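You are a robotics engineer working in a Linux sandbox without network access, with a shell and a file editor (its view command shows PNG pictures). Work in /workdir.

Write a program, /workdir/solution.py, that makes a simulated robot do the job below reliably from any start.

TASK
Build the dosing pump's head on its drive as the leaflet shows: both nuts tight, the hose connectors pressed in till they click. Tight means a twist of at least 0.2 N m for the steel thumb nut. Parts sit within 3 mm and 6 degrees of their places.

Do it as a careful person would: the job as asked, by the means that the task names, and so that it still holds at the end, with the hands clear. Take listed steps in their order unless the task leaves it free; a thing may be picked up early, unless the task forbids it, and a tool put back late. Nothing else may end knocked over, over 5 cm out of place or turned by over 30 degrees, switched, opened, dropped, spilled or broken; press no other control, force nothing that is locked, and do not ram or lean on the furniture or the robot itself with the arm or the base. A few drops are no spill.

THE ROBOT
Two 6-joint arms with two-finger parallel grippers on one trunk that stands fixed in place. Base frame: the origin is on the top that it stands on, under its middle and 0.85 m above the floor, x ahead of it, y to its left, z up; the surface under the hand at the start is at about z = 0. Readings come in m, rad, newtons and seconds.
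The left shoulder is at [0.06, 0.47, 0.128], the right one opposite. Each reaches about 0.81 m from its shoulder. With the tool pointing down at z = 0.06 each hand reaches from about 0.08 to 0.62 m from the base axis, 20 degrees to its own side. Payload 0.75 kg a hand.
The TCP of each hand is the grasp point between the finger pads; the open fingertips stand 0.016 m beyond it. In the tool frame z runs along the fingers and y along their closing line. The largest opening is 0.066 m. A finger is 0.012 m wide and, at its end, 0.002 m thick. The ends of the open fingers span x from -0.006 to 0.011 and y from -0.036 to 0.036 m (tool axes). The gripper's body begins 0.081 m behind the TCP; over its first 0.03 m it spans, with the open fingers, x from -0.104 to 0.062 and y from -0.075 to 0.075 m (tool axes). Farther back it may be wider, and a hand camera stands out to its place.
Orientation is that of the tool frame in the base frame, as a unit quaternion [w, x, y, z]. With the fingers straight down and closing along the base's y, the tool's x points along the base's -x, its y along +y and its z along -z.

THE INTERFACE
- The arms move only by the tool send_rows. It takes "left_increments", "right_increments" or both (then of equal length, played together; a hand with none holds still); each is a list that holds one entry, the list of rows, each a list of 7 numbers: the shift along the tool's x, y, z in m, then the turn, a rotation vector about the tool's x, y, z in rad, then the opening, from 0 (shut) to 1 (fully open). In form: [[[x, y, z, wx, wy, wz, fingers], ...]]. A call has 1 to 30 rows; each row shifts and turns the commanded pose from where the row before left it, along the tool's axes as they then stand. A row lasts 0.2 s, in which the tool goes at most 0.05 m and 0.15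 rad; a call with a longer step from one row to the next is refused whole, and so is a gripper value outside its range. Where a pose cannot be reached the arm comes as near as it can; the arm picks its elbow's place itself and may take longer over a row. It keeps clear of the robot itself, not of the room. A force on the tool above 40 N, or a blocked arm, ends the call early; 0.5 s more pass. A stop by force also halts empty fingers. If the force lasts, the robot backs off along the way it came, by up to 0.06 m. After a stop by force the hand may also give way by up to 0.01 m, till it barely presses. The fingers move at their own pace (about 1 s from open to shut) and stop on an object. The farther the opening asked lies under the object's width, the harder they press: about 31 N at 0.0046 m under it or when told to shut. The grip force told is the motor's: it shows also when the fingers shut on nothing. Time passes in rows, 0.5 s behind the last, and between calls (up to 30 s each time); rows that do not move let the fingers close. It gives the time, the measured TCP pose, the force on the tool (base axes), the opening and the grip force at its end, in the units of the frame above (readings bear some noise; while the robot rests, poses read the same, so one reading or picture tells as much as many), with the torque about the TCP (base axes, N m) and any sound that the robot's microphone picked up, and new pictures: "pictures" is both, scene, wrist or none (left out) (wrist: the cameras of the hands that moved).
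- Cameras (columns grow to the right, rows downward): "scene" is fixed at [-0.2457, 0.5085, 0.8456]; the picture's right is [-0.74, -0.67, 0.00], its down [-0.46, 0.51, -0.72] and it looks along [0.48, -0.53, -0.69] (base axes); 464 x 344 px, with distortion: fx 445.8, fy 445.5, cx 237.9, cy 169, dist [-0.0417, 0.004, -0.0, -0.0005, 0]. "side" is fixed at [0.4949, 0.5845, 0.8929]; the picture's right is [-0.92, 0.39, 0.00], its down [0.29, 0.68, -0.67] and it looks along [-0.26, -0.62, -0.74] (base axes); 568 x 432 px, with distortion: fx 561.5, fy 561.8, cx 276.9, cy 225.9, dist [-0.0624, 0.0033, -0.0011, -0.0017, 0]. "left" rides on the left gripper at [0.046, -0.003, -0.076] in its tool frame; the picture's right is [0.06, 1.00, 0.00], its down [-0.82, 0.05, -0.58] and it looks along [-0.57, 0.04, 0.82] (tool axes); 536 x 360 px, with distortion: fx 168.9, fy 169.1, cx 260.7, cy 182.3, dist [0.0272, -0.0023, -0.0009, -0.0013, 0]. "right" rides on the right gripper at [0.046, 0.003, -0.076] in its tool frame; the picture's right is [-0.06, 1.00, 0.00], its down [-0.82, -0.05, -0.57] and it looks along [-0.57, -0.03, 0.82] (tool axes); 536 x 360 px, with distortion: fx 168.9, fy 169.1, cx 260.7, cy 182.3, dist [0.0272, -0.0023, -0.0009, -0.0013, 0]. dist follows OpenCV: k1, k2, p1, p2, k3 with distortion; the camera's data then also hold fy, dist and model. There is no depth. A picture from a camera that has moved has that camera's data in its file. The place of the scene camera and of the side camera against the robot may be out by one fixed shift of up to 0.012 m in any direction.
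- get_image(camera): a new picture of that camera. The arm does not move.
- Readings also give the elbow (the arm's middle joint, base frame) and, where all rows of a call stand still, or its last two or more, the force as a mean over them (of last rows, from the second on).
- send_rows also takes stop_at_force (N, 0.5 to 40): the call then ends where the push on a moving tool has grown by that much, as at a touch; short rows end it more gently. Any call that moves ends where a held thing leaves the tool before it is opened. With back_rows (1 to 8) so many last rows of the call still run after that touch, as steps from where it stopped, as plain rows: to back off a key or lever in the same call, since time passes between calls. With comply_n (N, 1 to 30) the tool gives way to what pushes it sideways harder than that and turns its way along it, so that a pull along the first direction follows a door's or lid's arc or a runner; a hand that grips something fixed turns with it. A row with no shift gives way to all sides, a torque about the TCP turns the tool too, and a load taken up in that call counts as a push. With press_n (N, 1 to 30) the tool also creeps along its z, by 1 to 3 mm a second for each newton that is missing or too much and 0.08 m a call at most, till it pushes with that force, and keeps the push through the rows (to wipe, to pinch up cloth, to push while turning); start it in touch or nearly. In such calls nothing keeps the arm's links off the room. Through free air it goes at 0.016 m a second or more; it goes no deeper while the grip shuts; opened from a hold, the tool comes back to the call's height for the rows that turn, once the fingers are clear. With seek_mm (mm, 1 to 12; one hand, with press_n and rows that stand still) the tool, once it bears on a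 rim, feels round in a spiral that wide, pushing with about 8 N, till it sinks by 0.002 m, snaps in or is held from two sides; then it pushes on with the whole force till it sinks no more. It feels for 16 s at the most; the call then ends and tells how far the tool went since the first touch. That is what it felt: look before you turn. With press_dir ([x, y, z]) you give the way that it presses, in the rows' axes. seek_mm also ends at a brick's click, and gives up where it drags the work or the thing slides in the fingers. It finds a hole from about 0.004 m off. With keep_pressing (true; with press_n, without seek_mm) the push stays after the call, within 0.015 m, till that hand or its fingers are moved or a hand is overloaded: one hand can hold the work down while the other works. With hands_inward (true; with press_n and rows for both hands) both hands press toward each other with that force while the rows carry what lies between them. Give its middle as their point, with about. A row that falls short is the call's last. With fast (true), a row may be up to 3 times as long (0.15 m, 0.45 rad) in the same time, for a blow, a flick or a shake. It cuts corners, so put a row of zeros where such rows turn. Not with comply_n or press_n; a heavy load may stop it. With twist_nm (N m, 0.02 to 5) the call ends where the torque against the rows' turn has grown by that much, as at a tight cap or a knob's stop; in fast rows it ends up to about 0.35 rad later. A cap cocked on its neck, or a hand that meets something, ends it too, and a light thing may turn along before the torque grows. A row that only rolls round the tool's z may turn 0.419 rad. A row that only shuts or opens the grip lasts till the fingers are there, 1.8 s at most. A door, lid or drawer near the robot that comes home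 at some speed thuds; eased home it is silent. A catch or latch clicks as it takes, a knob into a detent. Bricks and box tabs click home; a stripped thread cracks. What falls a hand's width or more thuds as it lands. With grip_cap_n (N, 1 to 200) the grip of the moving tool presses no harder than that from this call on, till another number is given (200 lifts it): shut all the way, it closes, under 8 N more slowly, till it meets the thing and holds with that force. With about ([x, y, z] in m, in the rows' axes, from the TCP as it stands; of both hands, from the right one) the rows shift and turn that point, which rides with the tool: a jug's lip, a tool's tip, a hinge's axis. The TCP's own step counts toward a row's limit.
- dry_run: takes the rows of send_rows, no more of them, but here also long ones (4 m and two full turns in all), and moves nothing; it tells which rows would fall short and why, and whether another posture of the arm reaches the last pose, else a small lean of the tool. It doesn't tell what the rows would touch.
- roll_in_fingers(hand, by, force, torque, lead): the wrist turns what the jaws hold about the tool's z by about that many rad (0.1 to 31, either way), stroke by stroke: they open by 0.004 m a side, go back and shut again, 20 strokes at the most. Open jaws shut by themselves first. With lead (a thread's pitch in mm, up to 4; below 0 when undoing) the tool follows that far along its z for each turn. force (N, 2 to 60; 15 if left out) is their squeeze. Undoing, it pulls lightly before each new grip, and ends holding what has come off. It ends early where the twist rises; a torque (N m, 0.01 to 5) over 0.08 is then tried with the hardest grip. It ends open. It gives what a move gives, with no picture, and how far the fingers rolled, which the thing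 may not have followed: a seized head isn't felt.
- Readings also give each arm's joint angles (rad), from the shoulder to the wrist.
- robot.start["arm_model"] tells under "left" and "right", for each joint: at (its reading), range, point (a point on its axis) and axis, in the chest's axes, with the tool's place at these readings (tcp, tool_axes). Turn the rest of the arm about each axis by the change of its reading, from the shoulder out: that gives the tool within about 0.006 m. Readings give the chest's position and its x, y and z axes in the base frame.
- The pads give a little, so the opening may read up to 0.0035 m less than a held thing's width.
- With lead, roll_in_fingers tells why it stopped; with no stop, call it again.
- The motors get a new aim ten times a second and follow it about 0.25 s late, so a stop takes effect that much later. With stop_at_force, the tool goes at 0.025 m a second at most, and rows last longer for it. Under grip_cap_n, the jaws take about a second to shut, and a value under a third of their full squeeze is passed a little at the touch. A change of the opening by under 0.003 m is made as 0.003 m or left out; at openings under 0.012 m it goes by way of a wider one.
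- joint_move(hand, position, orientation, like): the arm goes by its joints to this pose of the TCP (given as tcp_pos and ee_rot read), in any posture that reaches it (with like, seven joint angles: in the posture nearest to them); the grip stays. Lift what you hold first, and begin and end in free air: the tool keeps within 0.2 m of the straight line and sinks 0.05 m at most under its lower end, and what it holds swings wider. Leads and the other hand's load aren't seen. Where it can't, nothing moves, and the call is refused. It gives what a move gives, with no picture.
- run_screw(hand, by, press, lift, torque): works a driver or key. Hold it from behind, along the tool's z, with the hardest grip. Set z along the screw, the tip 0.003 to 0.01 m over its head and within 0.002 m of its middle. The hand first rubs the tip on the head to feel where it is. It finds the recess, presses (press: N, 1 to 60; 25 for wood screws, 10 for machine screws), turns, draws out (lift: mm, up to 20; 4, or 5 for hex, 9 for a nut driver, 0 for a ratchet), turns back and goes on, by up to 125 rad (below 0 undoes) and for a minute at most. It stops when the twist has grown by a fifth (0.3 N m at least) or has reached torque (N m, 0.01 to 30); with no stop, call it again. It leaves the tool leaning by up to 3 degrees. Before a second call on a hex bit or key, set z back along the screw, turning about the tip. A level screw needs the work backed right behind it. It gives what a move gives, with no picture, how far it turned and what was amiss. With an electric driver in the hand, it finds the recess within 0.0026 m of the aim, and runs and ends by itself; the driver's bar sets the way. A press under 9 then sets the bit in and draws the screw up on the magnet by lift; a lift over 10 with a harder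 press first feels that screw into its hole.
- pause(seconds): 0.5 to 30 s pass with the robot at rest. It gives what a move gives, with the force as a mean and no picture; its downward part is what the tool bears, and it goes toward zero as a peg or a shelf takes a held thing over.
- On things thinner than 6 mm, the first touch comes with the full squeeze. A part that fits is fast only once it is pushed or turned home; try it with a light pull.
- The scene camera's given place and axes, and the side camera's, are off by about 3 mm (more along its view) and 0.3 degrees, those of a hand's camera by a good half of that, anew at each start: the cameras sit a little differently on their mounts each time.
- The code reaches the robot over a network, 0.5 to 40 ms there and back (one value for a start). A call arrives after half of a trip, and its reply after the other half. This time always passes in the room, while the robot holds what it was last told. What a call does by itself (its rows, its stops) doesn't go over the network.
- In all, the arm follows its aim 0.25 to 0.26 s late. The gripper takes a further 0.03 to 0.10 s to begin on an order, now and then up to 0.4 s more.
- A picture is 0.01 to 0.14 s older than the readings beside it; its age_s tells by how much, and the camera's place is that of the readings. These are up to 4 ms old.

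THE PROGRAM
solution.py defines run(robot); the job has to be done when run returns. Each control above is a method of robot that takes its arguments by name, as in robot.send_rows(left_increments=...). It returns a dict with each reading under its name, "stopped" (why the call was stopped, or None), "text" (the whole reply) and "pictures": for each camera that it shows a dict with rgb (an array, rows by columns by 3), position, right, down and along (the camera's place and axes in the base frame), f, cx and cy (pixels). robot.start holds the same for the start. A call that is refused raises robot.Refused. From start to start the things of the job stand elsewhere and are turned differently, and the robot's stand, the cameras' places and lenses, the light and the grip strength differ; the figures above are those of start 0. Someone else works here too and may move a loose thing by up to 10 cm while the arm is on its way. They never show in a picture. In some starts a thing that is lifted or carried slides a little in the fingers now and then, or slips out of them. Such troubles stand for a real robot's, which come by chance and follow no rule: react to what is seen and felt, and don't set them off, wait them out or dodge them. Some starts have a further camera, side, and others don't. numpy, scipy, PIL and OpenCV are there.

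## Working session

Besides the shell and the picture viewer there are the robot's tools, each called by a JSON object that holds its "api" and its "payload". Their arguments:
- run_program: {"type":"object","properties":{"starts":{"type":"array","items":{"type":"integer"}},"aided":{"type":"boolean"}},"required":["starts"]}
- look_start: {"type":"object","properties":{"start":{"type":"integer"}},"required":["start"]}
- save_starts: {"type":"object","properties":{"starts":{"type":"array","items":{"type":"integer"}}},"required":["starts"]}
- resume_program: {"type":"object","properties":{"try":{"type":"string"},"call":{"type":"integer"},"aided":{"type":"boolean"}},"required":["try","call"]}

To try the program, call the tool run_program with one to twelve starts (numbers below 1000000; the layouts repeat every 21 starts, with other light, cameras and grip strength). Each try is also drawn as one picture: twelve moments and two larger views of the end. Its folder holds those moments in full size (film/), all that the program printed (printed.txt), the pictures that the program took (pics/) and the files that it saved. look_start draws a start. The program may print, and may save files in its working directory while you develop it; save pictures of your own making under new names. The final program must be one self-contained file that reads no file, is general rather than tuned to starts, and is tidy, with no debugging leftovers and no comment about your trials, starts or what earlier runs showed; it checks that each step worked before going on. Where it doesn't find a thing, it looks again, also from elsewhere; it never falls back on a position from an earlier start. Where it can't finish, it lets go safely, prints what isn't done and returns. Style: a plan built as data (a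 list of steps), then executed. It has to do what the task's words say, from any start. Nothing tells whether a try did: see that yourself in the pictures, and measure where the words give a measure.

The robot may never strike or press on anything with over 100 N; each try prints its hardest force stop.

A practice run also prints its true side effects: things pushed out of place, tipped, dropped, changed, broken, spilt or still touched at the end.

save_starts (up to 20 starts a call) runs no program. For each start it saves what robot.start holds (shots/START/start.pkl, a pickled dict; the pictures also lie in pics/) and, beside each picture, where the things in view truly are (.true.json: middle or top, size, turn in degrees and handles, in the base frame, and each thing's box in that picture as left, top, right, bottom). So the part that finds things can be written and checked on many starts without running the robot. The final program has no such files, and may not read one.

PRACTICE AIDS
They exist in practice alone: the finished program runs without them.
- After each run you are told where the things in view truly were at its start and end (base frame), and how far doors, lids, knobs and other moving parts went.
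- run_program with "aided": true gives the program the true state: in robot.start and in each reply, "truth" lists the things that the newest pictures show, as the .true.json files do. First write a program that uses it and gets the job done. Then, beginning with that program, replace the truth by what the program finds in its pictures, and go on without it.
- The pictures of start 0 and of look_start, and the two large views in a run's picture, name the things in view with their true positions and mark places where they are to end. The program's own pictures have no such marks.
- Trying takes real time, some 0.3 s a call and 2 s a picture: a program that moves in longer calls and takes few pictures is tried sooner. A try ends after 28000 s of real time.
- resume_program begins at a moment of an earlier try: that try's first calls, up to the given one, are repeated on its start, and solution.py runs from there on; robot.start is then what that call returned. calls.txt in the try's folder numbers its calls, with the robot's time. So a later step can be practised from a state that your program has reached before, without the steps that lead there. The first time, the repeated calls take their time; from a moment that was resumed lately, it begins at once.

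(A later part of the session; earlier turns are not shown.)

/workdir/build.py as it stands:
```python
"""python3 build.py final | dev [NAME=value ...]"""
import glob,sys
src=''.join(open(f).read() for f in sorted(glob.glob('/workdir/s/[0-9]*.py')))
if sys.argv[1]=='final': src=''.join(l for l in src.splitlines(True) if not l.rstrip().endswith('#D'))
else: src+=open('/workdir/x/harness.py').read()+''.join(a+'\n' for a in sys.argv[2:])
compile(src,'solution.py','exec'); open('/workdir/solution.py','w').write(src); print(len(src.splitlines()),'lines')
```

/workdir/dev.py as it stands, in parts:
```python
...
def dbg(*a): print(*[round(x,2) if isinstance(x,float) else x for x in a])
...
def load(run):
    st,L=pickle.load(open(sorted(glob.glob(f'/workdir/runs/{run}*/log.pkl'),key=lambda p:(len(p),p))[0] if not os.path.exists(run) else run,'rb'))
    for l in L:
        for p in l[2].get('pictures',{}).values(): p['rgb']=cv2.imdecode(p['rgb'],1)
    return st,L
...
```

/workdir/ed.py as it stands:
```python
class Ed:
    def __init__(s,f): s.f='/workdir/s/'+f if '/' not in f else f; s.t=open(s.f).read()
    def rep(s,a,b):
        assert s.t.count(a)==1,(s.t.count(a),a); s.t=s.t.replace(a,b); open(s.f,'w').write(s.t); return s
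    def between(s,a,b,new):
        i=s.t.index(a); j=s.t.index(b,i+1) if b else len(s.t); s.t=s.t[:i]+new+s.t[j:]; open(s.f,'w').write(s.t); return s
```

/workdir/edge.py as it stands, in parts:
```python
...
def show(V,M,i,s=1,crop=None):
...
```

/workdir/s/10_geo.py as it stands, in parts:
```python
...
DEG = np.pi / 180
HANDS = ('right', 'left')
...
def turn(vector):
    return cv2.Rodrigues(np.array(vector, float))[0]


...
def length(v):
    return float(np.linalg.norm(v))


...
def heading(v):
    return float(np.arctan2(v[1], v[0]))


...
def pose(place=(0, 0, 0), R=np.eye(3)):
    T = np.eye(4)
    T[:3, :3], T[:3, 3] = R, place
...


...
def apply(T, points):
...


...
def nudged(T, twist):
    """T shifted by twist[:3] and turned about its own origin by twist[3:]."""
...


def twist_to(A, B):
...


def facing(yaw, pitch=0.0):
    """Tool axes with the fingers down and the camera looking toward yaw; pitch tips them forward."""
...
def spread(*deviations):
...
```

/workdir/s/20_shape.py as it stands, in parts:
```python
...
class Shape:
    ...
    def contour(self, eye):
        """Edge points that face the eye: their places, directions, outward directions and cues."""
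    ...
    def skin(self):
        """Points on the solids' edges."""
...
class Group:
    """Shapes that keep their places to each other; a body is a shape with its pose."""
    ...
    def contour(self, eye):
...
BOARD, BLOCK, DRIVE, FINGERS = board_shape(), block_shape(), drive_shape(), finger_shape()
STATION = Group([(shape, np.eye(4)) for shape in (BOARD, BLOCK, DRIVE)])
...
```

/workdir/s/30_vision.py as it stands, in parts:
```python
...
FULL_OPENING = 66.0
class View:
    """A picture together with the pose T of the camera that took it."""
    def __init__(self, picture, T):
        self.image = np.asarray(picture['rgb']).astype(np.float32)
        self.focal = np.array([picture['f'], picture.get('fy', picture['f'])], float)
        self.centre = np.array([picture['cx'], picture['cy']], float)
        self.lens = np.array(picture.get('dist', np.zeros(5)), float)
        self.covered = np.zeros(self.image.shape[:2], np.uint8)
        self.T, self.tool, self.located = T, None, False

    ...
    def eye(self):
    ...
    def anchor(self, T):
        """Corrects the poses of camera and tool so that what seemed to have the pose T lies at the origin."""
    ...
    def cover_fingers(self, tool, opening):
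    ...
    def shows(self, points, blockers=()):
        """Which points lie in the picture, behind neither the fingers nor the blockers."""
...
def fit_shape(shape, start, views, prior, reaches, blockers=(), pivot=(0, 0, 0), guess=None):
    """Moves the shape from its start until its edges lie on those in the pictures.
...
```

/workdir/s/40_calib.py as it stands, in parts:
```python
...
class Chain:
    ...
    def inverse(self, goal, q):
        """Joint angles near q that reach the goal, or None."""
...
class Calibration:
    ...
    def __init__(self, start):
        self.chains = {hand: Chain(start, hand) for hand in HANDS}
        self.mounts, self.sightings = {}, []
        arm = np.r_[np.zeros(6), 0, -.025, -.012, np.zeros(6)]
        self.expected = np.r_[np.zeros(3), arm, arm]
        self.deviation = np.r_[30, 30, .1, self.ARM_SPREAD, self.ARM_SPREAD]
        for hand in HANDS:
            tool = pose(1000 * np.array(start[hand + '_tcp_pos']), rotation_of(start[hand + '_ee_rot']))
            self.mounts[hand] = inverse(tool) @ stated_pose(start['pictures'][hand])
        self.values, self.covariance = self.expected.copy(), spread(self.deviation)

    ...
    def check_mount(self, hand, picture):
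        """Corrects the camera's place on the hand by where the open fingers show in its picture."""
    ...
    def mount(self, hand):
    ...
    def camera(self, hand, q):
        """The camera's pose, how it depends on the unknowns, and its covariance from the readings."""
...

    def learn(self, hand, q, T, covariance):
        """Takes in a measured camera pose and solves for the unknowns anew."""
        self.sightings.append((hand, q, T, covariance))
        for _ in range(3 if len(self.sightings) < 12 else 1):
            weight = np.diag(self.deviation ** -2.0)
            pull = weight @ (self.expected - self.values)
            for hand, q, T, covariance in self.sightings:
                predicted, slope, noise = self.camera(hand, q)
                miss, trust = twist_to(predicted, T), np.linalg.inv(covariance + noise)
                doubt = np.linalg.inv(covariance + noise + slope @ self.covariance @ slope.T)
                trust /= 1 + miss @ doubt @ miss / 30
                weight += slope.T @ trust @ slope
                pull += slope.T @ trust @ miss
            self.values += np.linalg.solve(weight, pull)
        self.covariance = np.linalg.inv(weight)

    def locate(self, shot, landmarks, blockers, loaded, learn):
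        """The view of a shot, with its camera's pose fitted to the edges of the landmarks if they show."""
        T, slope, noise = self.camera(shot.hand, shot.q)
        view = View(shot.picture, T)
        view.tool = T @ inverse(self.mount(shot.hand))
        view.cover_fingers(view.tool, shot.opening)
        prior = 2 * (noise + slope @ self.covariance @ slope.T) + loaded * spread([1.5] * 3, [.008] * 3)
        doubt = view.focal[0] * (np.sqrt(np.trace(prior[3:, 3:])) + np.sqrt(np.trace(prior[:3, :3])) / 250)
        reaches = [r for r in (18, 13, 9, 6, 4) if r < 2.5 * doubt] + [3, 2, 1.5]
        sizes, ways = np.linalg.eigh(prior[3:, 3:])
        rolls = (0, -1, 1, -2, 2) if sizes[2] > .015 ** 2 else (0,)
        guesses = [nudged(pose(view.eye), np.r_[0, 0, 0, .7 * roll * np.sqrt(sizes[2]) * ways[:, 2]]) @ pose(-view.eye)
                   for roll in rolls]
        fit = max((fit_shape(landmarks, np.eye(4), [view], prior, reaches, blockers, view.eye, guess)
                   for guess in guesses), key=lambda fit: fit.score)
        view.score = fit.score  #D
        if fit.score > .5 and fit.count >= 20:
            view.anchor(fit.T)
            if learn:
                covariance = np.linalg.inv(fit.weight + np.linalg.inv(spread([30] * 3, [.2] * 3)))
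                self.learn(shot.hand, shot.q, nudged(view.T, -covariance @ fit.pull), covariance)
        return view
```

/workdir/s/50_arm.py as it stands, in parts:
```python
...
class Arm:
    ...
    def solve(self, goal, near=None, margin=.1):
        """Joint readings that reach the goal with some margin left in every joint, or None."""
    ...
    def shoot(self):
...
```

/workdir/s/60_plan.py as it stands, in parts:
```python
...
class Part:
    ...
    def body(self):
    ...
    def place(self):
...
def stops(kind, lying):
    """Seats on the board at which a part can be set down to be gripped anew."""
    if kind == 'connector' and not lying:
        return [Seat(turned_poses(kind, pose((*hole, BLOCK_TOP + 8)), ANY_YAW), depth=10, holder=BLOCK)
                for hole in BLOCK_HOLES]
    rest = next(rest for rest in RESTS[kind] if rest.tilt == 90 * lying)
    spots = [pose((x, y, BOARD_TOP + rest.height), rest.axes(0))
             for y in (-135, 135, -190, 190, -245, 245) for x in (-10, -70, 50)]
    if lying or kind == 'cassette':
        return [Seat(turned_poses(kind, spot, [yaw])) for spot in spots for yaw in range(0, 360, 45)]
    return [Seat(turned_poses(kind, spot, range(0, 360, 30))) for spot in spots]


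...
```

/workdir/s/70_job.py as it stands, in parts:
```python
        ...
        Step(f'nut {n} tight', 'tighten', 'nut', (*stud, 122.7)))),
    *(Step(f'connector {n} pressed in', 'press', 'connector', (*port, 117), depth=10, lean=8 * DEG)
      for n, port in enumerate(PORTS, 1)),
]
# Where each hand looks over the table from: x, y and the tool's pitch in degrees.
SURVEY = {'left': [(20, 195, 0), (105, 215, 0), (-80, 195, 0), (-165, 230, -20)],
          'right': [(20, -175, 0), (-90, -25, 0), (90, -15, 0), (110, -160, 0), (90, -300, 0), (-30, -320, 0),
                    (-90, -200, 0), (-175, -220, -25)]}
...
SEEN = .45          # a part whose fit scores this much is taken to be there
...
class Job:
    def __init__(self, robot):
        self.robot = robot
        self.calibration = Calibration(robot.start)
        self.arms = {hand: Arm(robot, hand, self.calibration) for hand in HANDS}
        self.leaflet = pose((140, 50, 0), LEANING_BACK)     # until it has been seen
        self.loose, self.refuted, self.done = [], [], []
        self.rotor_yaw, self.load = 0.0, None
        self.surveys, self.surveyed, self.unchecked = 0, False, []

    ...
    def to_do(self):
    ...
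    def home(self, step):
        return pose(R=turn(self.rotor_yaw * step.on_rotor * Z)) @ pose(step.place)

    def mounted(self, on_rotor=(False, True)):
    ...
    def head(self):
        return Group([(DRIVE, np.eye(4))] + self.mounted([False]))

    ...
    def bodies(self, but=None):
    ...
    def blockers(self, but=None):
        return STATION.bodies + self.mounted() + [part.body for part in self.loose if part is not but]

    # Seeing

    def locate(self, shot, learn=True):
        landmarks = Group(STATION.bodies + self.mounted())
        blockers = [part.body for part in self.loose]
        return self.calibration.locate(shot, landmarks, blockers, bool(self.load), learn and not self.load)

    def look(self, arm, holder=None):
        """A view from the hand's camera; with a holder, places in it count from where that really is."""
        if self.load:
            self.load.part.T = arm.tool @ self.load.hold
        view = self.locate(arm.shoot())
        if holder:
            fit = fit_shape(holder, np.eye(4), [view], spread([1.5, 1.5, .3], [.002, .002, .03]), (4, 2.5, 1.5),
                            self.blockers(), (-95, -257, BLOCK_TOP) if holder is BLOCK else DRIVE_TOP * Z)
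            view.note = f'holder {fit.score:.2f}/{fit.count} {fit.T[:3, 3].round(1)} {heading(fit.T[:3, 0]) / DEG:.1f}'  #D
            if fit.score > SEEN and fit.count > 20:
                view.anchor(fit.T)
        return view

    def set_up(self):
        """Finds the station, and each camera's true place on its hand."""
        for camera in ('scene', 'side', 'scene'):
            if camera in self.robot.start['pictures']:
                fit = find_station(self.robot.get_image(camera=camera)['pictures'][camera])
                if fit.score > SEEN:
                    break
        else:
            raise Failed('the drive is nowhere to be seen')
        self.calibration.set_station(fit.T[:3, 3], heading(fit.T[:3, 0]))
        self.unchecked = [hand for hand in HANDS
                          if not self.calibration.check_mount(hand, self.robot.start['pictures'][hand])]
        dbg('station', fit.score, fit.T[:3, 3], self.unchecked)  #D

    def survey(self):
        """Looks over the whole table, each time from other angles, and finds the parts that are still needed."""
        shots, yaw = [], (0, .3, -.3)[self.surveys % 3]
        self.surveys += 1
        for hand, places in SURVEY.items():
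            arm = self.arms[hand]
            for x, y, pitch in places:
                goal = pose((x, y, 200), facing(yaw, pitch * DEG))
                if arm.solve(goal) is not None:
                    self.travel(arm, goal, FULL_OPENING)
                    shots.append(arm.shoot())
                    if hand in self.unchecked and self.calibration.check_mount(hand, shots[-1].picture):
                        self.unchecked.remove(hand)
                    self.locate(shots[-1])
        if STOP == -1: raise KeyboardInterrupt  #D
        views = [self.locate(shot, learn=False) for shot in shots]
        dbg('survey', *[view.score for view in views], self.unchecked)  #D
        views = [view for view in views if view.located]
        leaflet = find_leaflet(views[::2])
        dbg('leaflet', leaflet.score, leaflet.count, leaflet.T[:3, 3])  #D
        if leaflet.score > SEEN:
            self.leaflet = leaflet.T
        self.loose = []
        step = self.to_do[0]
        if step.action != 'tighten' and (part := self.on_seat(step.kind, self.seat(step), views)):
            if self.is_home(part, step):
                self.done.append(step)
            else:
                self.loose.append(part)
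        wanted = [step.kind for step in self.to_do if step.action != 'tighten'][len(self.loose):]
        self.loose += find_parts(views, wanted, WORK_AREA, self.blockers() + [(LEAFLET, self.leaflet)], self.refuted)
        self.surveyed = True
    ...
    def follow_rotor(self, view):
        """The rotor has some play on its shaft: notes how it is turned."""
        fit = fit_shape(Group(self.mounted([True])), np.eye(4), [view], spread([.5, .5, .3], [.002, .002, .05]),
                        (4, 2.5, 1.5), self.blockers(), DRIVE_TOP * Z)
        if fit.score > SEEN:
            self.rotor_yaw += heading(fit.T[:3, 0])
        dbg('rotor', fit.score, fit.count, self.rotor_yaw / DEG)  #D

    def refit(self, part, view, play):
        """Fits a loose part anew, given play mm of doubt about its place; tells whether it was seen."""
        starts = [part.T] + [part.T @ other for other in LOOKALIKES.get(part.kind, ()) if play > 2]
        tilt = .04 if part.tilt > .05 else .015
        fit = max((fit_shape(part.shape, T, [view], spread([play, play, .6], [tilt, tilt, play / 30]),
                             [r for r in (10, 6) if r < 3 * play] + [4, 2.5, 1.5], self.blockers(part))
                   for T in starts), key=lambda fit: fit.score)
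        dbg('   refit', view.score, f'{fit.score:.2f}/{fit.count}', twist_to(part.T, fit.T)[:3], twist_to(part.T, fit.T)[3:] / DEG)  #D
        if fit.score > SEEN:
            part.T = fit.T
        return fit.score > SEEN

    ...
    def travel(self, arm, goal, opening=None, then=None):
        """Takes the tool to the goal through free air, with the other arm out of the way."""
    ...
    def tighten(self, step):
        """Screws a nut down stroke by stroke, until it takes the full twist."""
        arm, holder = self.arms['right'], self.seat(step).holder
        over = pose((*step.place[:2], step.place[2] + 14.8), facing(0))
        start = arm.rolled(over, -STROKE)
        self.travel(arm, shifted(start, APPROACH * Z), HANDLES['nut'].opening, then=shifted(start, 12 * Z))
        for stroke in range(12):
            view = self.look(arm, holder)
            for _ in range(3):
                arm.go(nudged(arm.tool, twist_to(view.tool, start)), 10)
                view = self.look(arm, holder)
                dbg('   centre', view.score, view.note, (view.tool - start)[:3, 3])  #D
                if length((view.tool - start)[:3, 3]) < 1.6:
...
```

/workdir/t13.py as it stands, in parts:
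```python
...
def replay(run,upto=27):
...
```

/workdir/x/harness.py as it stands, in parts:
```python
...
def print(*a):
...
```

```bash
cd /workdir && python3 - <<'E'
from ed import Ed
e=Ed('40_calib.py')
e.rep("np.r_[30, 30, .1, self.ARM_SPREAD, self.ARM_SPREAD]","np.r_[12, 12, .02, self.ARM_SPREAD, self.ARM_SPREAD]")
e.between("    def locate(self, shot",None,'''    def forget(self):
        self.sightings, self.values, self.covariance = [], self.expected.copy(), spread(self.deviation)

    def expect(self, shot):
        """The view of a shot as the readings have it, and the covariance of its camera's pose."""
        T, slope, noise = self.camera(shot.hand, shot.q)
        view = View(shot.picture, T)
        view.tool = T @ inverse(self.mount(shot.hand))
        view.cover_fingers(view.tool, shot.opening)
        return view, noise + slope @ self.covariance @ slope.T

    def locate(self, shot, landmarks, blockers, loaded, learn):
        """The view of a shot, with its camera's pose fitted to the edges of the landmarks if they show."""
        view, covariance = self.expect(shot)
        prior = 2 * covariance + loaded * spread([1.5] * 3, [.008] * 3)
        doubt = view.focal[0] * (np.sqrt(np.trace(prior[3:, 3:])) + np.sqrt(np.trace(prior[:3, :3])) / 250)
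        reaches = [r for r in (13, 9, 6, 4) if r < 2.5 * doubt] + [3, 2, 1.5]
        twists = np.random.default_rng(0).multivariate_normal(np.zeros(6), 1.5 * covariance, int(doubt ** 2 / 25))
        guesses = [None] + [nudged(pose(view.eye), twist) @ pose(-view.eye) for twist in twists[:60 * (not loaded)]]
        fit = max((fit_shape(landmarks, np.eye(4), [view], prior, reaches, blockers, view.eye, guess)
                   for guess in guesses), key=lambda fit: fit.score * fit.count ** .5)
        view.score, view.doubt, view.count = fit.score, doubt, fit.count  #D
        if fit.score > .55 and fit.count >= 20:
            view.anchor(fit.T)
            if learn:
                covariance = np.linalg.inv(fit.weight + np.linalg.inv(spread([30] * 3, [.2] * 3)))
                self.learn(shot.hand, shot.q, nudged(view.T, -covariance @ fit.pull), covariance)
        return view
''')
E
cat > t14.py <<'E'
from t13 import *
import dev
def richness(cal,s):
    v,_=cal.expect(s); n=[]
    for sh in (BOARD,DRIVE):
        p=sh.contour(v.eye)[0]; n.append(v.shows(p,[(DRIVE,np.eye(4))]*(sh is BOARD)).sum())
    return n
for run in sys.argv[1:]:
    cal,shots,st,L=replay(run); t=time.time()
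    R=[richness(cal,s) for s in shots]
    order=[2,0,3,1,5,10,4,9,11,8,7,6] if len(shots)==12 else range(len(shots))
    o=[]
    for i in order:
        v=cal.locate(shots[i],STATION,[],False,True); o.append('%d:%.2f/%d(%.0f)'%(i,v.score,v.count,v.doubt))
    print(run,'%.1fs'%(time.time()-t),*o[:2],*o[4:6],'|',*['%.2f'%cal.locate(s,STATION,[],False,False).score for s in shots])
print(R)
E
python3 t14.py 023_start1 023_start8 023_start13 $(ls runs | grep ^024)
```

```text
023_start1 2.1s 2:0.71/112(39) 0:0.80/95(7) 5:0.89/202(32) 10:0.86/154(5) | 0.82 1.00 0.71 0.72 0.92 0.88 0.97 0.98 0.98 0.80 0.86 0.83
023_start8 2.1s 2:0.74/112(39) 0:0.83/100(7) 5:0.93/235(32) 10:0.84/172(4) | 0.83 0.88 0.74 0.65 0.91 0.93 0.84 1.00 1.00 0.80 0.84 0.88
023_start13 2.2s 2:0.75/113(39) 0:0.74/127(7) 5:0.94/240(32) 10:0.82/169(4) | 0.74 0.73 0.75 0.77 0.79 0.94 0.68 0.68 0.78 0.89 0.82 0.85
024_start22 2.1s 2:0.70/109(39) 0:0.79/95(7) 5:0.89/205(32) 10:0.82/162(5) | 0.79 1.00 0.70 0.74 0.95 0.90 0.85 0.98 0.98 0.84 0.82 0.90
024_start23 2.1s 2:0.63/112(39) 0:0.32/105(8) 5:0.91/231(32) 10:0.88/175(5) | 0.21 0.67 0.61 0.56 0.93 0.91 0.79 0.89 0.84 0.90 0.88 0.90
024_start24 2.1s 2:0.69/112(39) 0:0.80/121(8) 5:0.94/238(32) 10:0.85/175(4) | 0.80 0.73 0.69 0.75 0.92 0.94 0.70 0.86 0.91 0.91 0.85 0.81
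024_start26 2.1s 2:0.69/110(39) 0:0.82/92(8) 5:0.93/234(32) 10:0.83/172(4) | 0.82 0.69 0.69 0.68 0.86 0.93 0.65 0.95 0.96 0.83 0.83 0.83
024_start27 2.7s 2:0.71/119(39) 0:0.78/109(6) 5:0.36/245(32) 10:0.79/174(30) | 0.78 0.84 0.71 0.79 0.89 0.88 0.74 0.81 0.83 0.82 0.79 0.87
024_start31 2.1s 2:0.70/102(39) 0:0.55/104(9) 5:0.57/246(32) 10:0.57/175(5) | 0.35 0.93 0.70 0.76 0.67 0.58 0.63 0.46 0.61 0.72 0.59 0.78
024_start32 2.0s 2:0.72/112(39) 0:0.79/97(7) 5:0.92/242(32) 10:0.85/174(4) | 0.78 0.99 0.72 0.72 0.83 0.92 0.73 0.89 0.93 0.87 0.85 0.85
024_start35 2.0s 2:0.65/110(39) 0:0.78/94(9) 5:0.66/206(32) 10:0.77/160(6) | 0.79 0.79 0.65 0.69 0.88 0.69 0.74 0.90 0.93 0.83 0.79 0.82
024_start36 2.0s 2:0.71/110(39) 0:0.88/101(8) 5:0.92/238(32) 10:0.84/170(4) | 0.89 0.94 0.72 0.79 0.89 0.92 0.83 1.00 1.00 0.91 0.83 0.88
024_start38 2.1s 2:0.61/115(39) 0:0.81/97(9) 5:0.93/223(32) 10:0.88/167(4) | 0.81 0.67 0.64 0.74 0.87 0.93 0.70 0.94 0.87 0.80 0.89 0.83
024_start39 2.1s 2:0.74/101(39) 0:0.86/86(7) 5:0.95/244(32) 10:0.86/175(4) | 0.85 0.91 0.76 0.76 0.87 0.95 0.80 0.97 0.97 0.87 0.86 0.90
024_start41 2.1s 2:0.67/109(39) 0:0.76/118(9) 5:0.92/233(32) 10:0.84/174(4) | 0.76 0.65 0.66 0.69 0.93 0.92 0.79 1.00 1.00 0.83 0.84 0.87
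[[np.int64(55), np.int64(44)], [np.int64(49), np.int64(0)], [np.int64(79), np.int64(23)], [np.int64(77), np.int64(0)], [np.int64(61), np.int64(65)], [np.int64(105), np.int64(82)], [np.int64(77), np.int64(60)], [np.int64(63), np.int64(2)], [np.int64(52), np.int64(2)], [np.int64(36), np.int64(36)], [np.int64(96), np.int64(31)], [np.int64(83), np.int64(4)]]
```

```bash
cd /workdir && python3 - <<'E'
from ed import Ed
e=Ed('40_calib.py')
e.between("    def forget(self):","    def expect(",'''    def settle(self, shots, landmarks):
        """Learns one arm anew. The first fit may take the wrong edges, so each shot is tried as the first."""
        hand, outcomes = shots[0].hand, []
        others = [sighting for sighting in self.sightings if sighting[0] != hand]
        for first in range(len(shots)):
            self.sightings, self.values = list(others), self.expected.copy()
            self.covariance = spread(self.deviation)
            self.solve()
            for shot in shots[first:] + shots[:first]:
                self.locate(shot, landmarks)
            self.sightings = list(others)
            agreement = sum(self.locate(shot, landmarks).agreement for shot in shots)
            outcomes.append((agreement, self.sightings, self.values, self.covariance))
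        dbg('settle', hand, *[round(o[0]) for o in outcomes])  #D
        _, self.sightings, self.values, self.covariance = max(outcomes, key=lambda outcome: outcome[0])

''')
e.between("    def learn(self, hand","            weight = np.diag",'''    def solve(self):
        """Solves for the unknowns from all the camera poses that were measured."""
        for _ in range(3 if len(self.sightings) < 12 else 1):
''')
e.rep("self.values += np.linalg.solve(weight, pull)","self.values = self.values + np.linalg.solve(weight, pull)")
e.rep("def locate(self, shot, landmarks, blockers, loaded, learn):","def locate(self, shot, landmarks, blockers=(), loaded=False, learn=True):")
e.rep("int(doubt ** 2 / 25))","int(doubt ** 2 / 40))")
e.rep("""                self.learn(shot.hand, shot.q, nudged(view.T, -covariance @ fit.pull), covariance)
""","""                self.sightings.append((shot.hand, shot.q, nudged(view.T, -covariance @ fit.pull), covariance))
                self.solve()
""")
e.rep("""        if fit.score > .55 and fit.count >= 20:
""","""        view.agreement = fit.score * fit.count
        if fit.score > .55 and fit.count >= 20:
""")
Ed('30_vision.py').rep("self.T, self.tool, self.located = T, None, False","self.T, self.tool, self.located, self.agreement = T, None, False, 0.0")
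E
cat > t14.py <<'E'
from t13 import *
for run in sys.argv[1:]:
    cal,shots,st,L=replay(run); t=time.time()
    for h in HANDS: cal.settle([s for s in shots if s.hand==h],STATION)
    print(run,'%.1fs'%(time.time()-t),*['%.2f'%cal.locate(s,STATION,[],False,False).score for s in shots])
E
(python3 t14.py 023_start1 023_start13 024_start2{2,3,4,6} > /tmp/a.txt &  python3 t14.py 024_start27 024_start3{1,2,5,6,8} > /tmp/b.txt; wait); cat /tmp/a.txt /tmp/b.txt
```

```text
settle right 756 756 757 755 755 420 756 755
settle left 255 268 268 237
023_start1 10.4s 0.81 1.00 0.71 0.72 0.92 0.88 0.97 0.98 0.98 0.80 0.86 0.84
settle right 834 834 833 804 834 835 834 834
settle left 282 281 281 282
023_start13 9.7s 0.74 0.73 0.75 0.77 0.79 0.94 0.69 0.70 0.78 0.88 0.82 0.85
settle right 787 787 369 786 786 782 786 787
settle left 245 263 262 263
024_start22 10.4s 0.79 1.00 0.70 0.74 0.95 0.89 0.87 0.98 0.98 0.83 0.82 0.90
settle right 893 894 894 893 893 893 893 893
settle left 244 244 172 244
024_start23 10.8s 0.72 0.92 0.62 0.64 0.93 0.91 0.80 0.89 0.84 0.89 0.88 0.90
settle right 874 873 873 873 873 873 873 873
settle left 271 270 271 270
024_start24 10.5s 0.80 0.73 0.68 0.75 0.92 0.94 0.72 0.86 0.91 0.91 0.84 0.81
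settle right 827 827 696 742 827 822 825 827
settle left 243 243 243 223
024_start26 10.2s 0.83 0.69 0.68 0.68 0.86 0.93 0.66 0.95 0.96 0.83 0.83 0.83
settle right 857 858 858 858 857 857 857 857
settle left 279 279 279 277
024_start27 14.6s 0.78 0.84 0.71 0.79 0.89 0.89 0.75 0.81 0.83 0.82 0.79 0.86
settle right 899 899 900 898 899 898 899 898
settle left 143 206 225 233
024_start31 9.9s 0.67 0.98 0.58 0.71 0.93 0.91 0.88 0.98 0.97 0.85 0.86 0.85
settle right 889 889 888 890 889 889 890 890
settle left 267 267 267 251
024_start32 10.0s 0.77 1.00 0.72 0.72 0.83 0.92 0.74 0.89 0.92 0.87 0.85 0.85
settle right 794 791 367 787 560 635 724 787
settle left 171 234 242 241
024_start35 11.4s 0.80 0.79 0.65 0.68 0.93 0.94 0.81 0.91 0.93 0.84 0.83 0.87
settle right 884 884 886 884 884 884 884 884
settle left 280 280 254 280
024_start36 10.3s 0.88 0.94 0.72 0.79 0.89 0.92 0.85 1.00 1.00 0.91 0.83 0.89
settle right 828 828 827 828 793 828 828 827
settle left 248 242 246 247
024_start38 10.2s 0.82 0.67 0.65 0.74 0.87 0.93 0.70 0.94 0.87 0.80 0.89 0.83
```

```bash
cd /workdir && python3 - <<'E'
from ed import Ed
e=Ed('70_job.py')
e.rep("SURVEY = {'left': [(20, 195, 0), (105, 215, 0), (-80, 195, 0), (-165, 230, -20)],","SURVEY = {'left': [(20, 195, 0), (105, 215, 0), (-80, 195, 0), (-90, 80, 0), (-165, 230, -20)],")
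e.rep("self.rotor_yaw, self.load = 0.0, None","self.drive, self.rotor_yaw, self.load = np.eye(4), 0.0, None")
e.rep("return pose(R=turn(self.rotor_yaw * step.on_rotor * Z)) @ pose(step.place)","return self.drive @ pose(R=turn(self.rotor_yaw * step.on_rotor * Z)) @ pose(step.place)")
e.rep("return Group([(DRIVE, np.eye(4))] + self.mounted([False]))","""return Group([(DRIVE, self.drive)] + self.mounted([False]))

    @property
    def landmarks(self):
        return Group([(BOARD, np.eye(4)), (BLOCK, np.eye(4)), (DRIVE, self.drive)] + self.mounted())""")
e.rep("""        return STATION.bodies + self.mounted() + [part.body for part in self.loose if part is not but]
""","""        return self.landmarks.bodies + [part.body for part in self.loose if part is not but]
""")
e.between("    def locate(self, shot","    def set_up",'''    def locate(self, shot, learn=True):
        blockers = [part.body for part in self.loose]
        return self.calibration.locate(shot, self.landmarks, blockers, bool(self.load), learn and not self.load)

    def offset_of(self, group, views, play, turn_play):
        """The move, within some play, that takes bodies from where they are taken to be to where they are seen."""
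        shapes = [shape for shape, _ in group.bodies]
        blockers = [body for body in self.blockers() if body[0] not in shapes]
        prior = spread([play, play, .3], [.002, .002, turn_play])
        reaches = [r for r in (13, 9, 6) if r < 2 * play] + [4, 2.5, 1.5]
        fit = fit_shape(group, np.eye(4), views, prior, reaches, blockers, apply(group.bodies[0][1], shapes[0].skin.mean(0)))
        self.note = f'holder {fit.score:.2f}/{fit.count} {fit.T[:3, 3].round(1)} {heading(fit.T[:3, 0]) / DEG:.1f}'  #D
        return fit.T if fit.score > SEEN and fit.count > 20 else None

    def look(self, arm, holder=None):
        """A view from the hand's camera; with a holder, places in it count from where that really is."""
        if self.load:
            self.load.part.T = arm.tool @ self.load.hold
        view = self.locate(arm.shoot())
        self.note = ''  #D
        if holder and (offset := self.offset_of(holder, [view], 1.5, .03)) is not None:
            view.anchor(offset)
        view.note = self.note  #D
        return view

    def follow_drive(self, views):
        """The drive stands loose on the board: notes where it has been pushed to, and tells whether it was."""
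        offset = self.offset_of(self.head, views, 8, .08)
        dbg('drive', self.note)  #D
        if offset is None or length(twist_to(self.drive, offset @ self.drive) * [1, 1, 0, 0, 0, 50]) < 1.5:
            return False
        moved = offset @ self.drive
        self.drive = pose((*moved[:2, 3], 0), turn(heading(moved[:3, 0]) * Z))
        return True

''')
e.between("        shots, yaw = [], (0, .3","        dbg('survey'",'''        shots, yaw = [], (0, .3, -.3)[self.surveys % 3]
        self.surveys += 1
        for hand, places in SURVEY.items():
            arm = self.arms[hand]
            for x, y, pitch in places:
                goal = pose((x, y, 200), facing(yaw, pitch * DEG))
                if arm.solve(goal) is not None:
                    self.travel(arm, goal, FULL_OPENING)
                    shots.append(arm.shoot())
                    if hand in self.unchecked and self.calibration.check_mount(hand, shots[-1].picture):
                        self.unchecked.remove(hand)
        self.loose = []
        for _ in range(3):
            for hand in HANDS:
                self.calibration.settle([shot for shot in shots if shot.hand == hand], self.landmarks)
            views = [self.locate(shot, learn=False) for shot in shots]
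            if not self.follow_drive([view for view in views if view.located]):
                break
''')
e.rep("""        self.loose = []
        step = self.to_do[0]""","""        step = self.to_do[0]""")
e.between("        fit = fit_shape(Group(self.mounted([True]))","    def refit(",'''        offset = self.offset_of(Group(self.mounted([True])), [view], .5, .05)
        if offset is not None:
            self.rotor_yaw += heading(offset[:3, 0])
        dbg('rotor', self.note, self.rotor_yaw / DEG)  #D

''')
e.rep("""        over = pose((*step.place[:2], step.place[2] + 14.8), facing(0))
""","""        over = pose(self.home(step)[:3, 3] + 14.8 * Z, facing(0))
""")
Ed('60_plan.py').rep("depth=10, holder=BLOCK)","depth=10,\n                     holder=Group([(BLOCK, np.eye(4))]))")
E
grep -n "STATION" s/*.py | cut -c1-140; python3 build.py dev
```

```text
s/20_shape.py:286:STATION = Group([(shape, np.eye(4)) for shape in (BOARD, BLOCK, DRIVE)])
s/65_find.py:18:    fits = [fit_shape(STATION, pose((x + 5, y, 0), turn(yaw * Z)), [view], spread([20, 20, 4], [.004, .004, .1]),
1989 lines
```

{"api": "run_program", "payload": {"starts": [22,29,34,39], "aided": true}}

```text
start 22: the program ran to its end; ended at 1453 s after 933 calls; force stops 0; side effects: none; picture: runs/025_start22/film.png
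truly, at the start (base frame, m): pump drive middle [0.31, -0.068, 0.067], turned -92.0 degrees; pump rotor middle [0.378, -0.191, 0.025], turned -92.0 degrees; pump roller middle [0.451, -0.18, 0.009], turned -69.0 degrees; pump roller middle [0.455, -0.044, 0.009], turned -171.0 degrees; pump roller middle [0.395, -0.34, 0.017], turned -158.0 degrees; pump roller middle [0.467, -0.37, 0.009], turned 36.0 degrees; rotor disc middle [0.468, -0.305, 0.005], turned -4.0 degrees; tube cassette middle [0.348, 0.131, 0.038], turned -92.0 degrees; pump cover middle [0.178, 0.083, 0.021], turned 16.0 degrees; steel thumb nut middle [0.174, 0.0, 0.016], turned 125.0 degrees; hose connector middle [0.363, -0.402, 0.007], turned -153.0 degrees; steel thumb nut middle [0.286, -0.373, 0.016], turned -1.0 degrees; hose connector middle [0.245, -0.423, 0.007], turned 67.0 degrees; water bottle cap middle [0.52, 0.49, 0.164], turned -85.0 degrees; small beaker middle [0.39, 0.495, 0.034], turned -120.0 degrees; lab beaker middle [0.38, 0.39, 0.048], turned -70.0 degrees
truly, at the end (base frame, m): pump drive middle [0.309, -0.07, 0.067], turned -92.0 degrees; pump rotor middle [0.314, -0.07, 0.088], turned -94.0 degrees; pump roller middle [0.294, -0.068, 0.089], turned -127.0 degrees; pump roller middle [0.335, -0.071, 0.089], turned 151.0 degrees; pump roller middle [0.316, -0.05, 0.089], turned -153.0 degrees; pump roller middle [0.313, -0.09, 0.089], turned 57.0 degrees; rotor disc middle [0.314, -0.07, 0.102], turned -4.0 degrees; tube cassette middle [0.306, -0.07, 0.1], turned -93.0 degrees; pump cover middle [0.315, -0.069, 0.122], turned -92.0 degrees; steel thumb nut middle [0.312, -0.119, 0.123], turned 162.0 degrees; hose connector middle [0.26, -0.114, 0.117], turned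 30.0 degrees; steel thumb nut middle [0.316, -0.021, 0.123], turned -70.0 degrees; hose connector middle [0.213, -0.3, 0.028], turned -89.0 degrees; tube stopper middle [0.221, 0.457, 0.107], turned -94.0 degrees; tube stopper middle [0.222, 0.482, 0.107], turned -90.0 degrees; tube stopper middle [0.223, 0.509, 0.107], turned -89.0 degrees
126 setback: the roller does not sit in its place
208 setback: the roller does not sit in its place
694 setback: the connector sticks on its way down
773 setback: the connector is not where it was
883 setback: the connector does not lie in the fingers as it should
1028 setback: the connector is not where it was
1065 setback: no connector was found that a hand can bring to its seat
1124 setback: no connector was found that a hand can bring to its seat
1184 setback: no connector was found that a hand can bring to its seat
1243 setback: no connector was found that a hand can bring to its seat
1302 setback: no connector was found that a hand can bring to its seat
1362 setback: no connector was found that a hand can bring to its seat
1421 setback: no connector was found that a hand can bring to its seat
1421 given up: no connector was found that a hand can bring to its seat
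1421 not done: connector 2 pressed in
sim 1453 real 3084 in calls 2353 pictures 385 cpu 646

start 29: the program ran to its end; ended at 1241 s after 782 calls; force stops 0; side effects: none; picture: runs/025_start29/film.png
truly, at the start (base frame, m): pump drive middle [0.314, -0.085, 0.067], turned -88.0 degrees; pump rotor middle [0.49, -0.287, 0.017], turned 92.0 degrees; pump roller middle [0.407, -0.101, 0.017], turned 10.0 degrees; pump roller middle [0.323, -0.233, 0.017], turned 3.0 degrees; pump roller middle [0.46, -0.209, 0.009], turned 50.0 degrees; pump roller middle [0.465, -0.146, 0.009], turned 117.0 degrees; rotor disc middle [0.371, -0.343, 0.013], turned 6.0 degrees; tube cassette middle [0.33, 0.167, 0.038], turned 105.0 degrees; pump cover middle [0.215, 0.112, 0.021], turned -88.0 degrees; steel thumb nut middle [0.175, -0.332, 0.012], turned -45.0 degrees; hose connector middle [0.182, -0.184, 0.015], turned -172.0 degrees; steel thumb nut middle [0.196, -0.018, 0.016], turned 48.0 degrees; hose connector middle [0.188, -0.115, 0.015], turned 130.0 degrees; water bottle cap middle [0.52, 0.49, 0.164], turned -85.0 degrees; small beaker middle [0.39, 0.495, 0.034], turned -120.0 degrees; lab beaker middle [0.38, 0.39, 0.048], turned -70.0 degrees
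truly, at the end (base frame, m): pump drive middle [0.344, -0.091, 0.067], turned -79.0 degrees; pump rotor middle [0.349, -0.09, 0.088], turned 102.0 degrees; pump roller middle [0.344, -0.071, 0.089], turned 32.0 degrees; pump roller middle [0.368, -0.086, 0.089], turned 105.0 degrees; pump roller middle [0.328, -0.095, 0.089], turned 79.0 degrees; rotor disc middle [0.349, -0.09, 0.102], turned 11.0 degrees; tube cassette middle [0.341, -0.091, 0.1], turned -78.0 degrees; pump cover middle [0.349, -0.09, 0.122], turned -79.0 degrees; steel thumb nut middle [0.315, -0.135, 0.12], turned -74.0 degrees; hose connector middle [0.182, -0.184, 0.015], turned -172.0 degrees; steel thumb nut middle [0.358, -0.138, 0.123], turned 25.0 degrees; hose connector middle [0.188, -0.115, 0.015], turned 130.0 degrees; tube stopper middle [0.221, 0.457, 0.107], turned -93.0 degrees; tube stopper middle [0.222, 0.481, 0.107], turned -90.0 degrees; tube stopper middle [0.222, 0.507, 0.107], turned -90.0 degrees; water bottle cap middle [0.52, 0.49, 0.164], turned -85.0 degrees
408 setback: the right arm was stopped (stopped in row 6 (right hand): the arm was blocked (hand on something outside); the commanded pose is now the measured one)
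484 setback: the nut is not on its stud
556 setback: the fingers did not close on the nut
658 setback: the nut does not sit in its place
724 setback: the nut is not where it was
802 setback: the fingers did not close on the nut
870 setback: the nut is not where it was
939 setback: the nut is not where it was
1005 setback: the nut is not where it was
1074 setback: the nut is not where it was
1160 setback: the nut is not where it was
1231 setback: the nut is not where it was
1235 given up: a pose is out of reach
1235 not done: nut 1 on its stud
1235 not done: nut 1 tight
1235 not done: nut 2 on its stud
1235 not done: nut 2 tight
1235 not done: connector 1 pressed in
1235 not done: connector 2 pressed in
sim 1241 real 2775 in calls 1845 pictures 324 cpu 848

start 34: the program ran to its end; ended at 1720 s after 1057 calls; force stops 0; side effects: none; picture: runs/025_start34/film.png
truly, at the start (base frame, m): pump drive middle [0.325, -0.09, 0.067], turned -90.0 degrees; pump rotor middle [0.413, -0.237, 0.025], turned -17.0 degrees; pump roller middle [0.294, -0.316, 0.017], turned 52.0 degrees; pump roller middle [0.461, -0.004, 0.009], turned 102.0 degrees; pump roller middle [0.47, -0.32, 0.009], turned 143.0 degrees; pump roller middle [0.429, -0.144, 0.017], turned -127.0 degrees; rotor disc middle [0.391, -0.371, 0.013], turned 60.0 degrees; tube cassette middle [0.393, 0.092, 0.038], turned -89.0 degrees; pump cover middle [0.191, 0.037, 0.021], turned -4.0 degrees; steel thumb nut middle [0.267, -0.383, 0.016], turned -103.0 degrees; hose connector middle [0.285, -0.264, 0.015], turned -11.0 degrees; steel thumb nut middle [0.257, -0.441, 0.008], turned -150.0 degrees; hose connector middle [0.17, -0.171, 0.007], turned -79.0 degrees; water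 bottle cap middle [0.52, 0.49, 0.164], turned -85.0 degrees; small beaker middle [0.39, 0.495, 0.034], turned -120.0 degrees; lab beaker middle [0.38, 0.39, 0.048], turned -70.0 degrees
truly, at the end (base frame, m): pump drive middle [0.325, -0.089, 0.067], turned -91.0 degrees; pump rotor middle [0.33, -0.09, 0.088], turned 3.0 degrees; pump roller middle [0.329, -0.07, 0.089], turned 43.0 degrees; pump roller middle [0.309, -0.091, 0.089], turned 40.0 degrees; pump roller middle [0.331, -0.11, 0.089], turned -155.0 degrees; pump roller middle [0.35, -0.089, 0.089], turned -117.0 degrees; rotor disc middle [0.33, -0.09, 0.102], turned 93.0 degrees; tube cassette middle [0.322, -0.09, 0.1], turned -91.0 degrees; pump cover middle [0.33, -0.09, 0.122], turned -91.0 degrees; steel thumb nut middle [0.33, -0.041, 0.123], turned -68.0 degrees; hose connector middle [0.237, -0.367, 0.026], turned 35.0 degrees; steel thumb nut middle [0.329, -0.139, 0.123], turned -164.0 degrees; hose connector middle [0.39, -0.265, 0.015], turned 179.0 degrees; tube stopper middle [0.221, 0.457, 0.107], turned -94.0 degrees; tube stopper middle [0.222, 0.481, 0.107], turned -90.0 degrees; tube stopper middle [0.222, 0.507, 0.107], turned -90.0 degrees
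100 setback: the roller does not sit in its place
178 setback: the roller sticks on its way down
268 setback: the roller does not sit in its place
377 setback: the roller does not sit in its place
637 setback: the nut is not where it was
852 setback: the right arm was stopped (stopped in row 4 (right hand): the held thing left the tool; the commanded pose is now the measured one)
1114 setback: the connector could not be brought to its seat
1181 setback: the connector is not where it was
1289 setback: the connector does not lie in the fingers as it should
1370 setback: the right arm was stopped (stopped in row 10 (right hand): the held thing left the tool; the commanded pose is now the measured one)
1477 setback: the connector does not lie in the fingers as it should
1596 setback: the connector does not lie in the fingers as it should
1707 setback: the connector does not lie in the fingers as it should
1717 given up: the connector does not lie in the fingers as it should
1717 not done: connector 1 pressed in
1717 not done: connector 2 pressed in
sim 1720 real 3522 in calls 2719 pictures 424 cpu 728

start 39: the program ran to its end; ended at 1835 s after 1634 calls; force stops 3, the hardest at 46 N; side effects: none; picture: runs/025_start39/film.png
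truly, at the start (base frame, m): pump drive middle [0.325, -0.09, 0.067], turned -90.0 degrees; pump rotor middle [0.38, -0.235, 0.025], turned -90.0 degrees; pump roller middle [0.419, -0.13, 0.017], turned 49.0 degrees; pump roller middle [0.47, -0.232, 0.009], turned -34.0 degrees; pump roller middle [0.321, -0.349, 0.017], turned 59.0 degrees; pump roller middle [0.459, -0.354, 0.009], turned 160.0 degrees; rotor disc middle [0.38, -0.33, 0.013], turned -90.0 degrees; tube cassette middle [0.384, 0.211, 0.038], turned -144.0 degrees; pump cover middle [0.223, 0.068, 0.021], turned -178.0 degrees; steel thumb nut middle [0.171, -0.17, 0.013], turned 90.0 degrees; hose connector middle [0.213, -0.252, 0.015], turned -152.0 degrees; steel thumb nut middle [0.225, -0.125, 0.016], turned -2.0 degrees; hose connector middle [0.254, -0.256, 0.015], turned 71.0 degrees; water bottle cap middle [0.52, 0.49, 0.164], turned -85.0 degrees; small beaker middle [0.39, 0.495, 0.034], turned -120.0 degrees; lab beaker middle [0.38, 0.39, 0.048], turned -70.0 degrees
truly, at the end (base frame, m): pump drive middle [0.331, -0.096, 0.067], turned -97.0 degrees; pump rotor middle [0.337, -0.096, 0.088], turned -97.0 degrees; pump roller middle [0.357, -0.099, 0.089], turned 4.0 degrees; pump roller middle [0.317, -0.094, 0.089], turned 48.0 degrees; pump roller middle [0.339, -0.077, 0.089], turned 164.0 degrees; rotor disc middle [0.337, -0.097, 0.102], turned -97.0 degrees; tube cassette middle [0.329, -0.095, 0.1], turned -97.0 degrees; pump cover middle [0.336, -0.096, 0.122], turned 83.0 degrees; steel thumb nut middle [0.317, -0.303, 0.016], turned 150.0 degrees; hose connector middle [0.215, -0.249, 0.015], turned 127.0 degrees; steel thumb nut middle [0.33, -0.145, 0.123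], turned -16.0 degrees; hose connector middle [0.258, -0.254, 0.015], turned -11.0 degrees; tube stopper middle [0.22, 0.459, 0.107], turned -97.0 degrees; tube stopper middle [0.222, 0.483, 0.107], turned -90.0 degrees; tube stopper middle [0.224, 0.511, 0.107], turned -87.0 degrees; water bottle cap middle [0.52, 0.49, 0.164], turned -85.0 degrees
99 setback: the roller does not sit in its place
170 setback: the roller sticks on its way down
568 setback: the right arm was stopped (stopped in row 5 (right hand): the held thing left the tool; the commanded pose is now the measured one)
646 setback: the right arm was stopped (stopped in row 1 (right hand): the force on the tool passed its limit at 46 N (the readings are from after the stop); the commanded pose is now the measured one)
724 setback: the right arm was stopped (stopped in row 1 (right hand): the force on the tool passed its limit at 45 N (the readings are from after the stop); the commanded pose is now the measured one)
804 setback: the nut is not on its stud
987 setback: the nut does not go onto its seat
1129 setback: the nut does not go onto its seat
1274 setback: the nut does not go onto its seat
1411 setback: the nut does not go onto its seat
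1557 setback: the nut does not go onto its seat
1689 setback: the right arm was stopped (stopped in row 5 (right hand): the force on the tool passed its limit at 46 N (the readings are from after the stop); the commanded pose is now the measured one)
1826 setback: the nut does not go onto its seat
1833 given up: the nut does not go onto its seat
1833 not done: nut 1 on its stud
1833 not done: nut 1 tight
1833 not done: nut 2 on its stud
1833 not done: nut 2 tight
1833 not done: connector 1 pressed in
1833 not done: connector 2 pressed in
sim 1835 real 5022 in calls 4255 pictures 719 cpu 717
```

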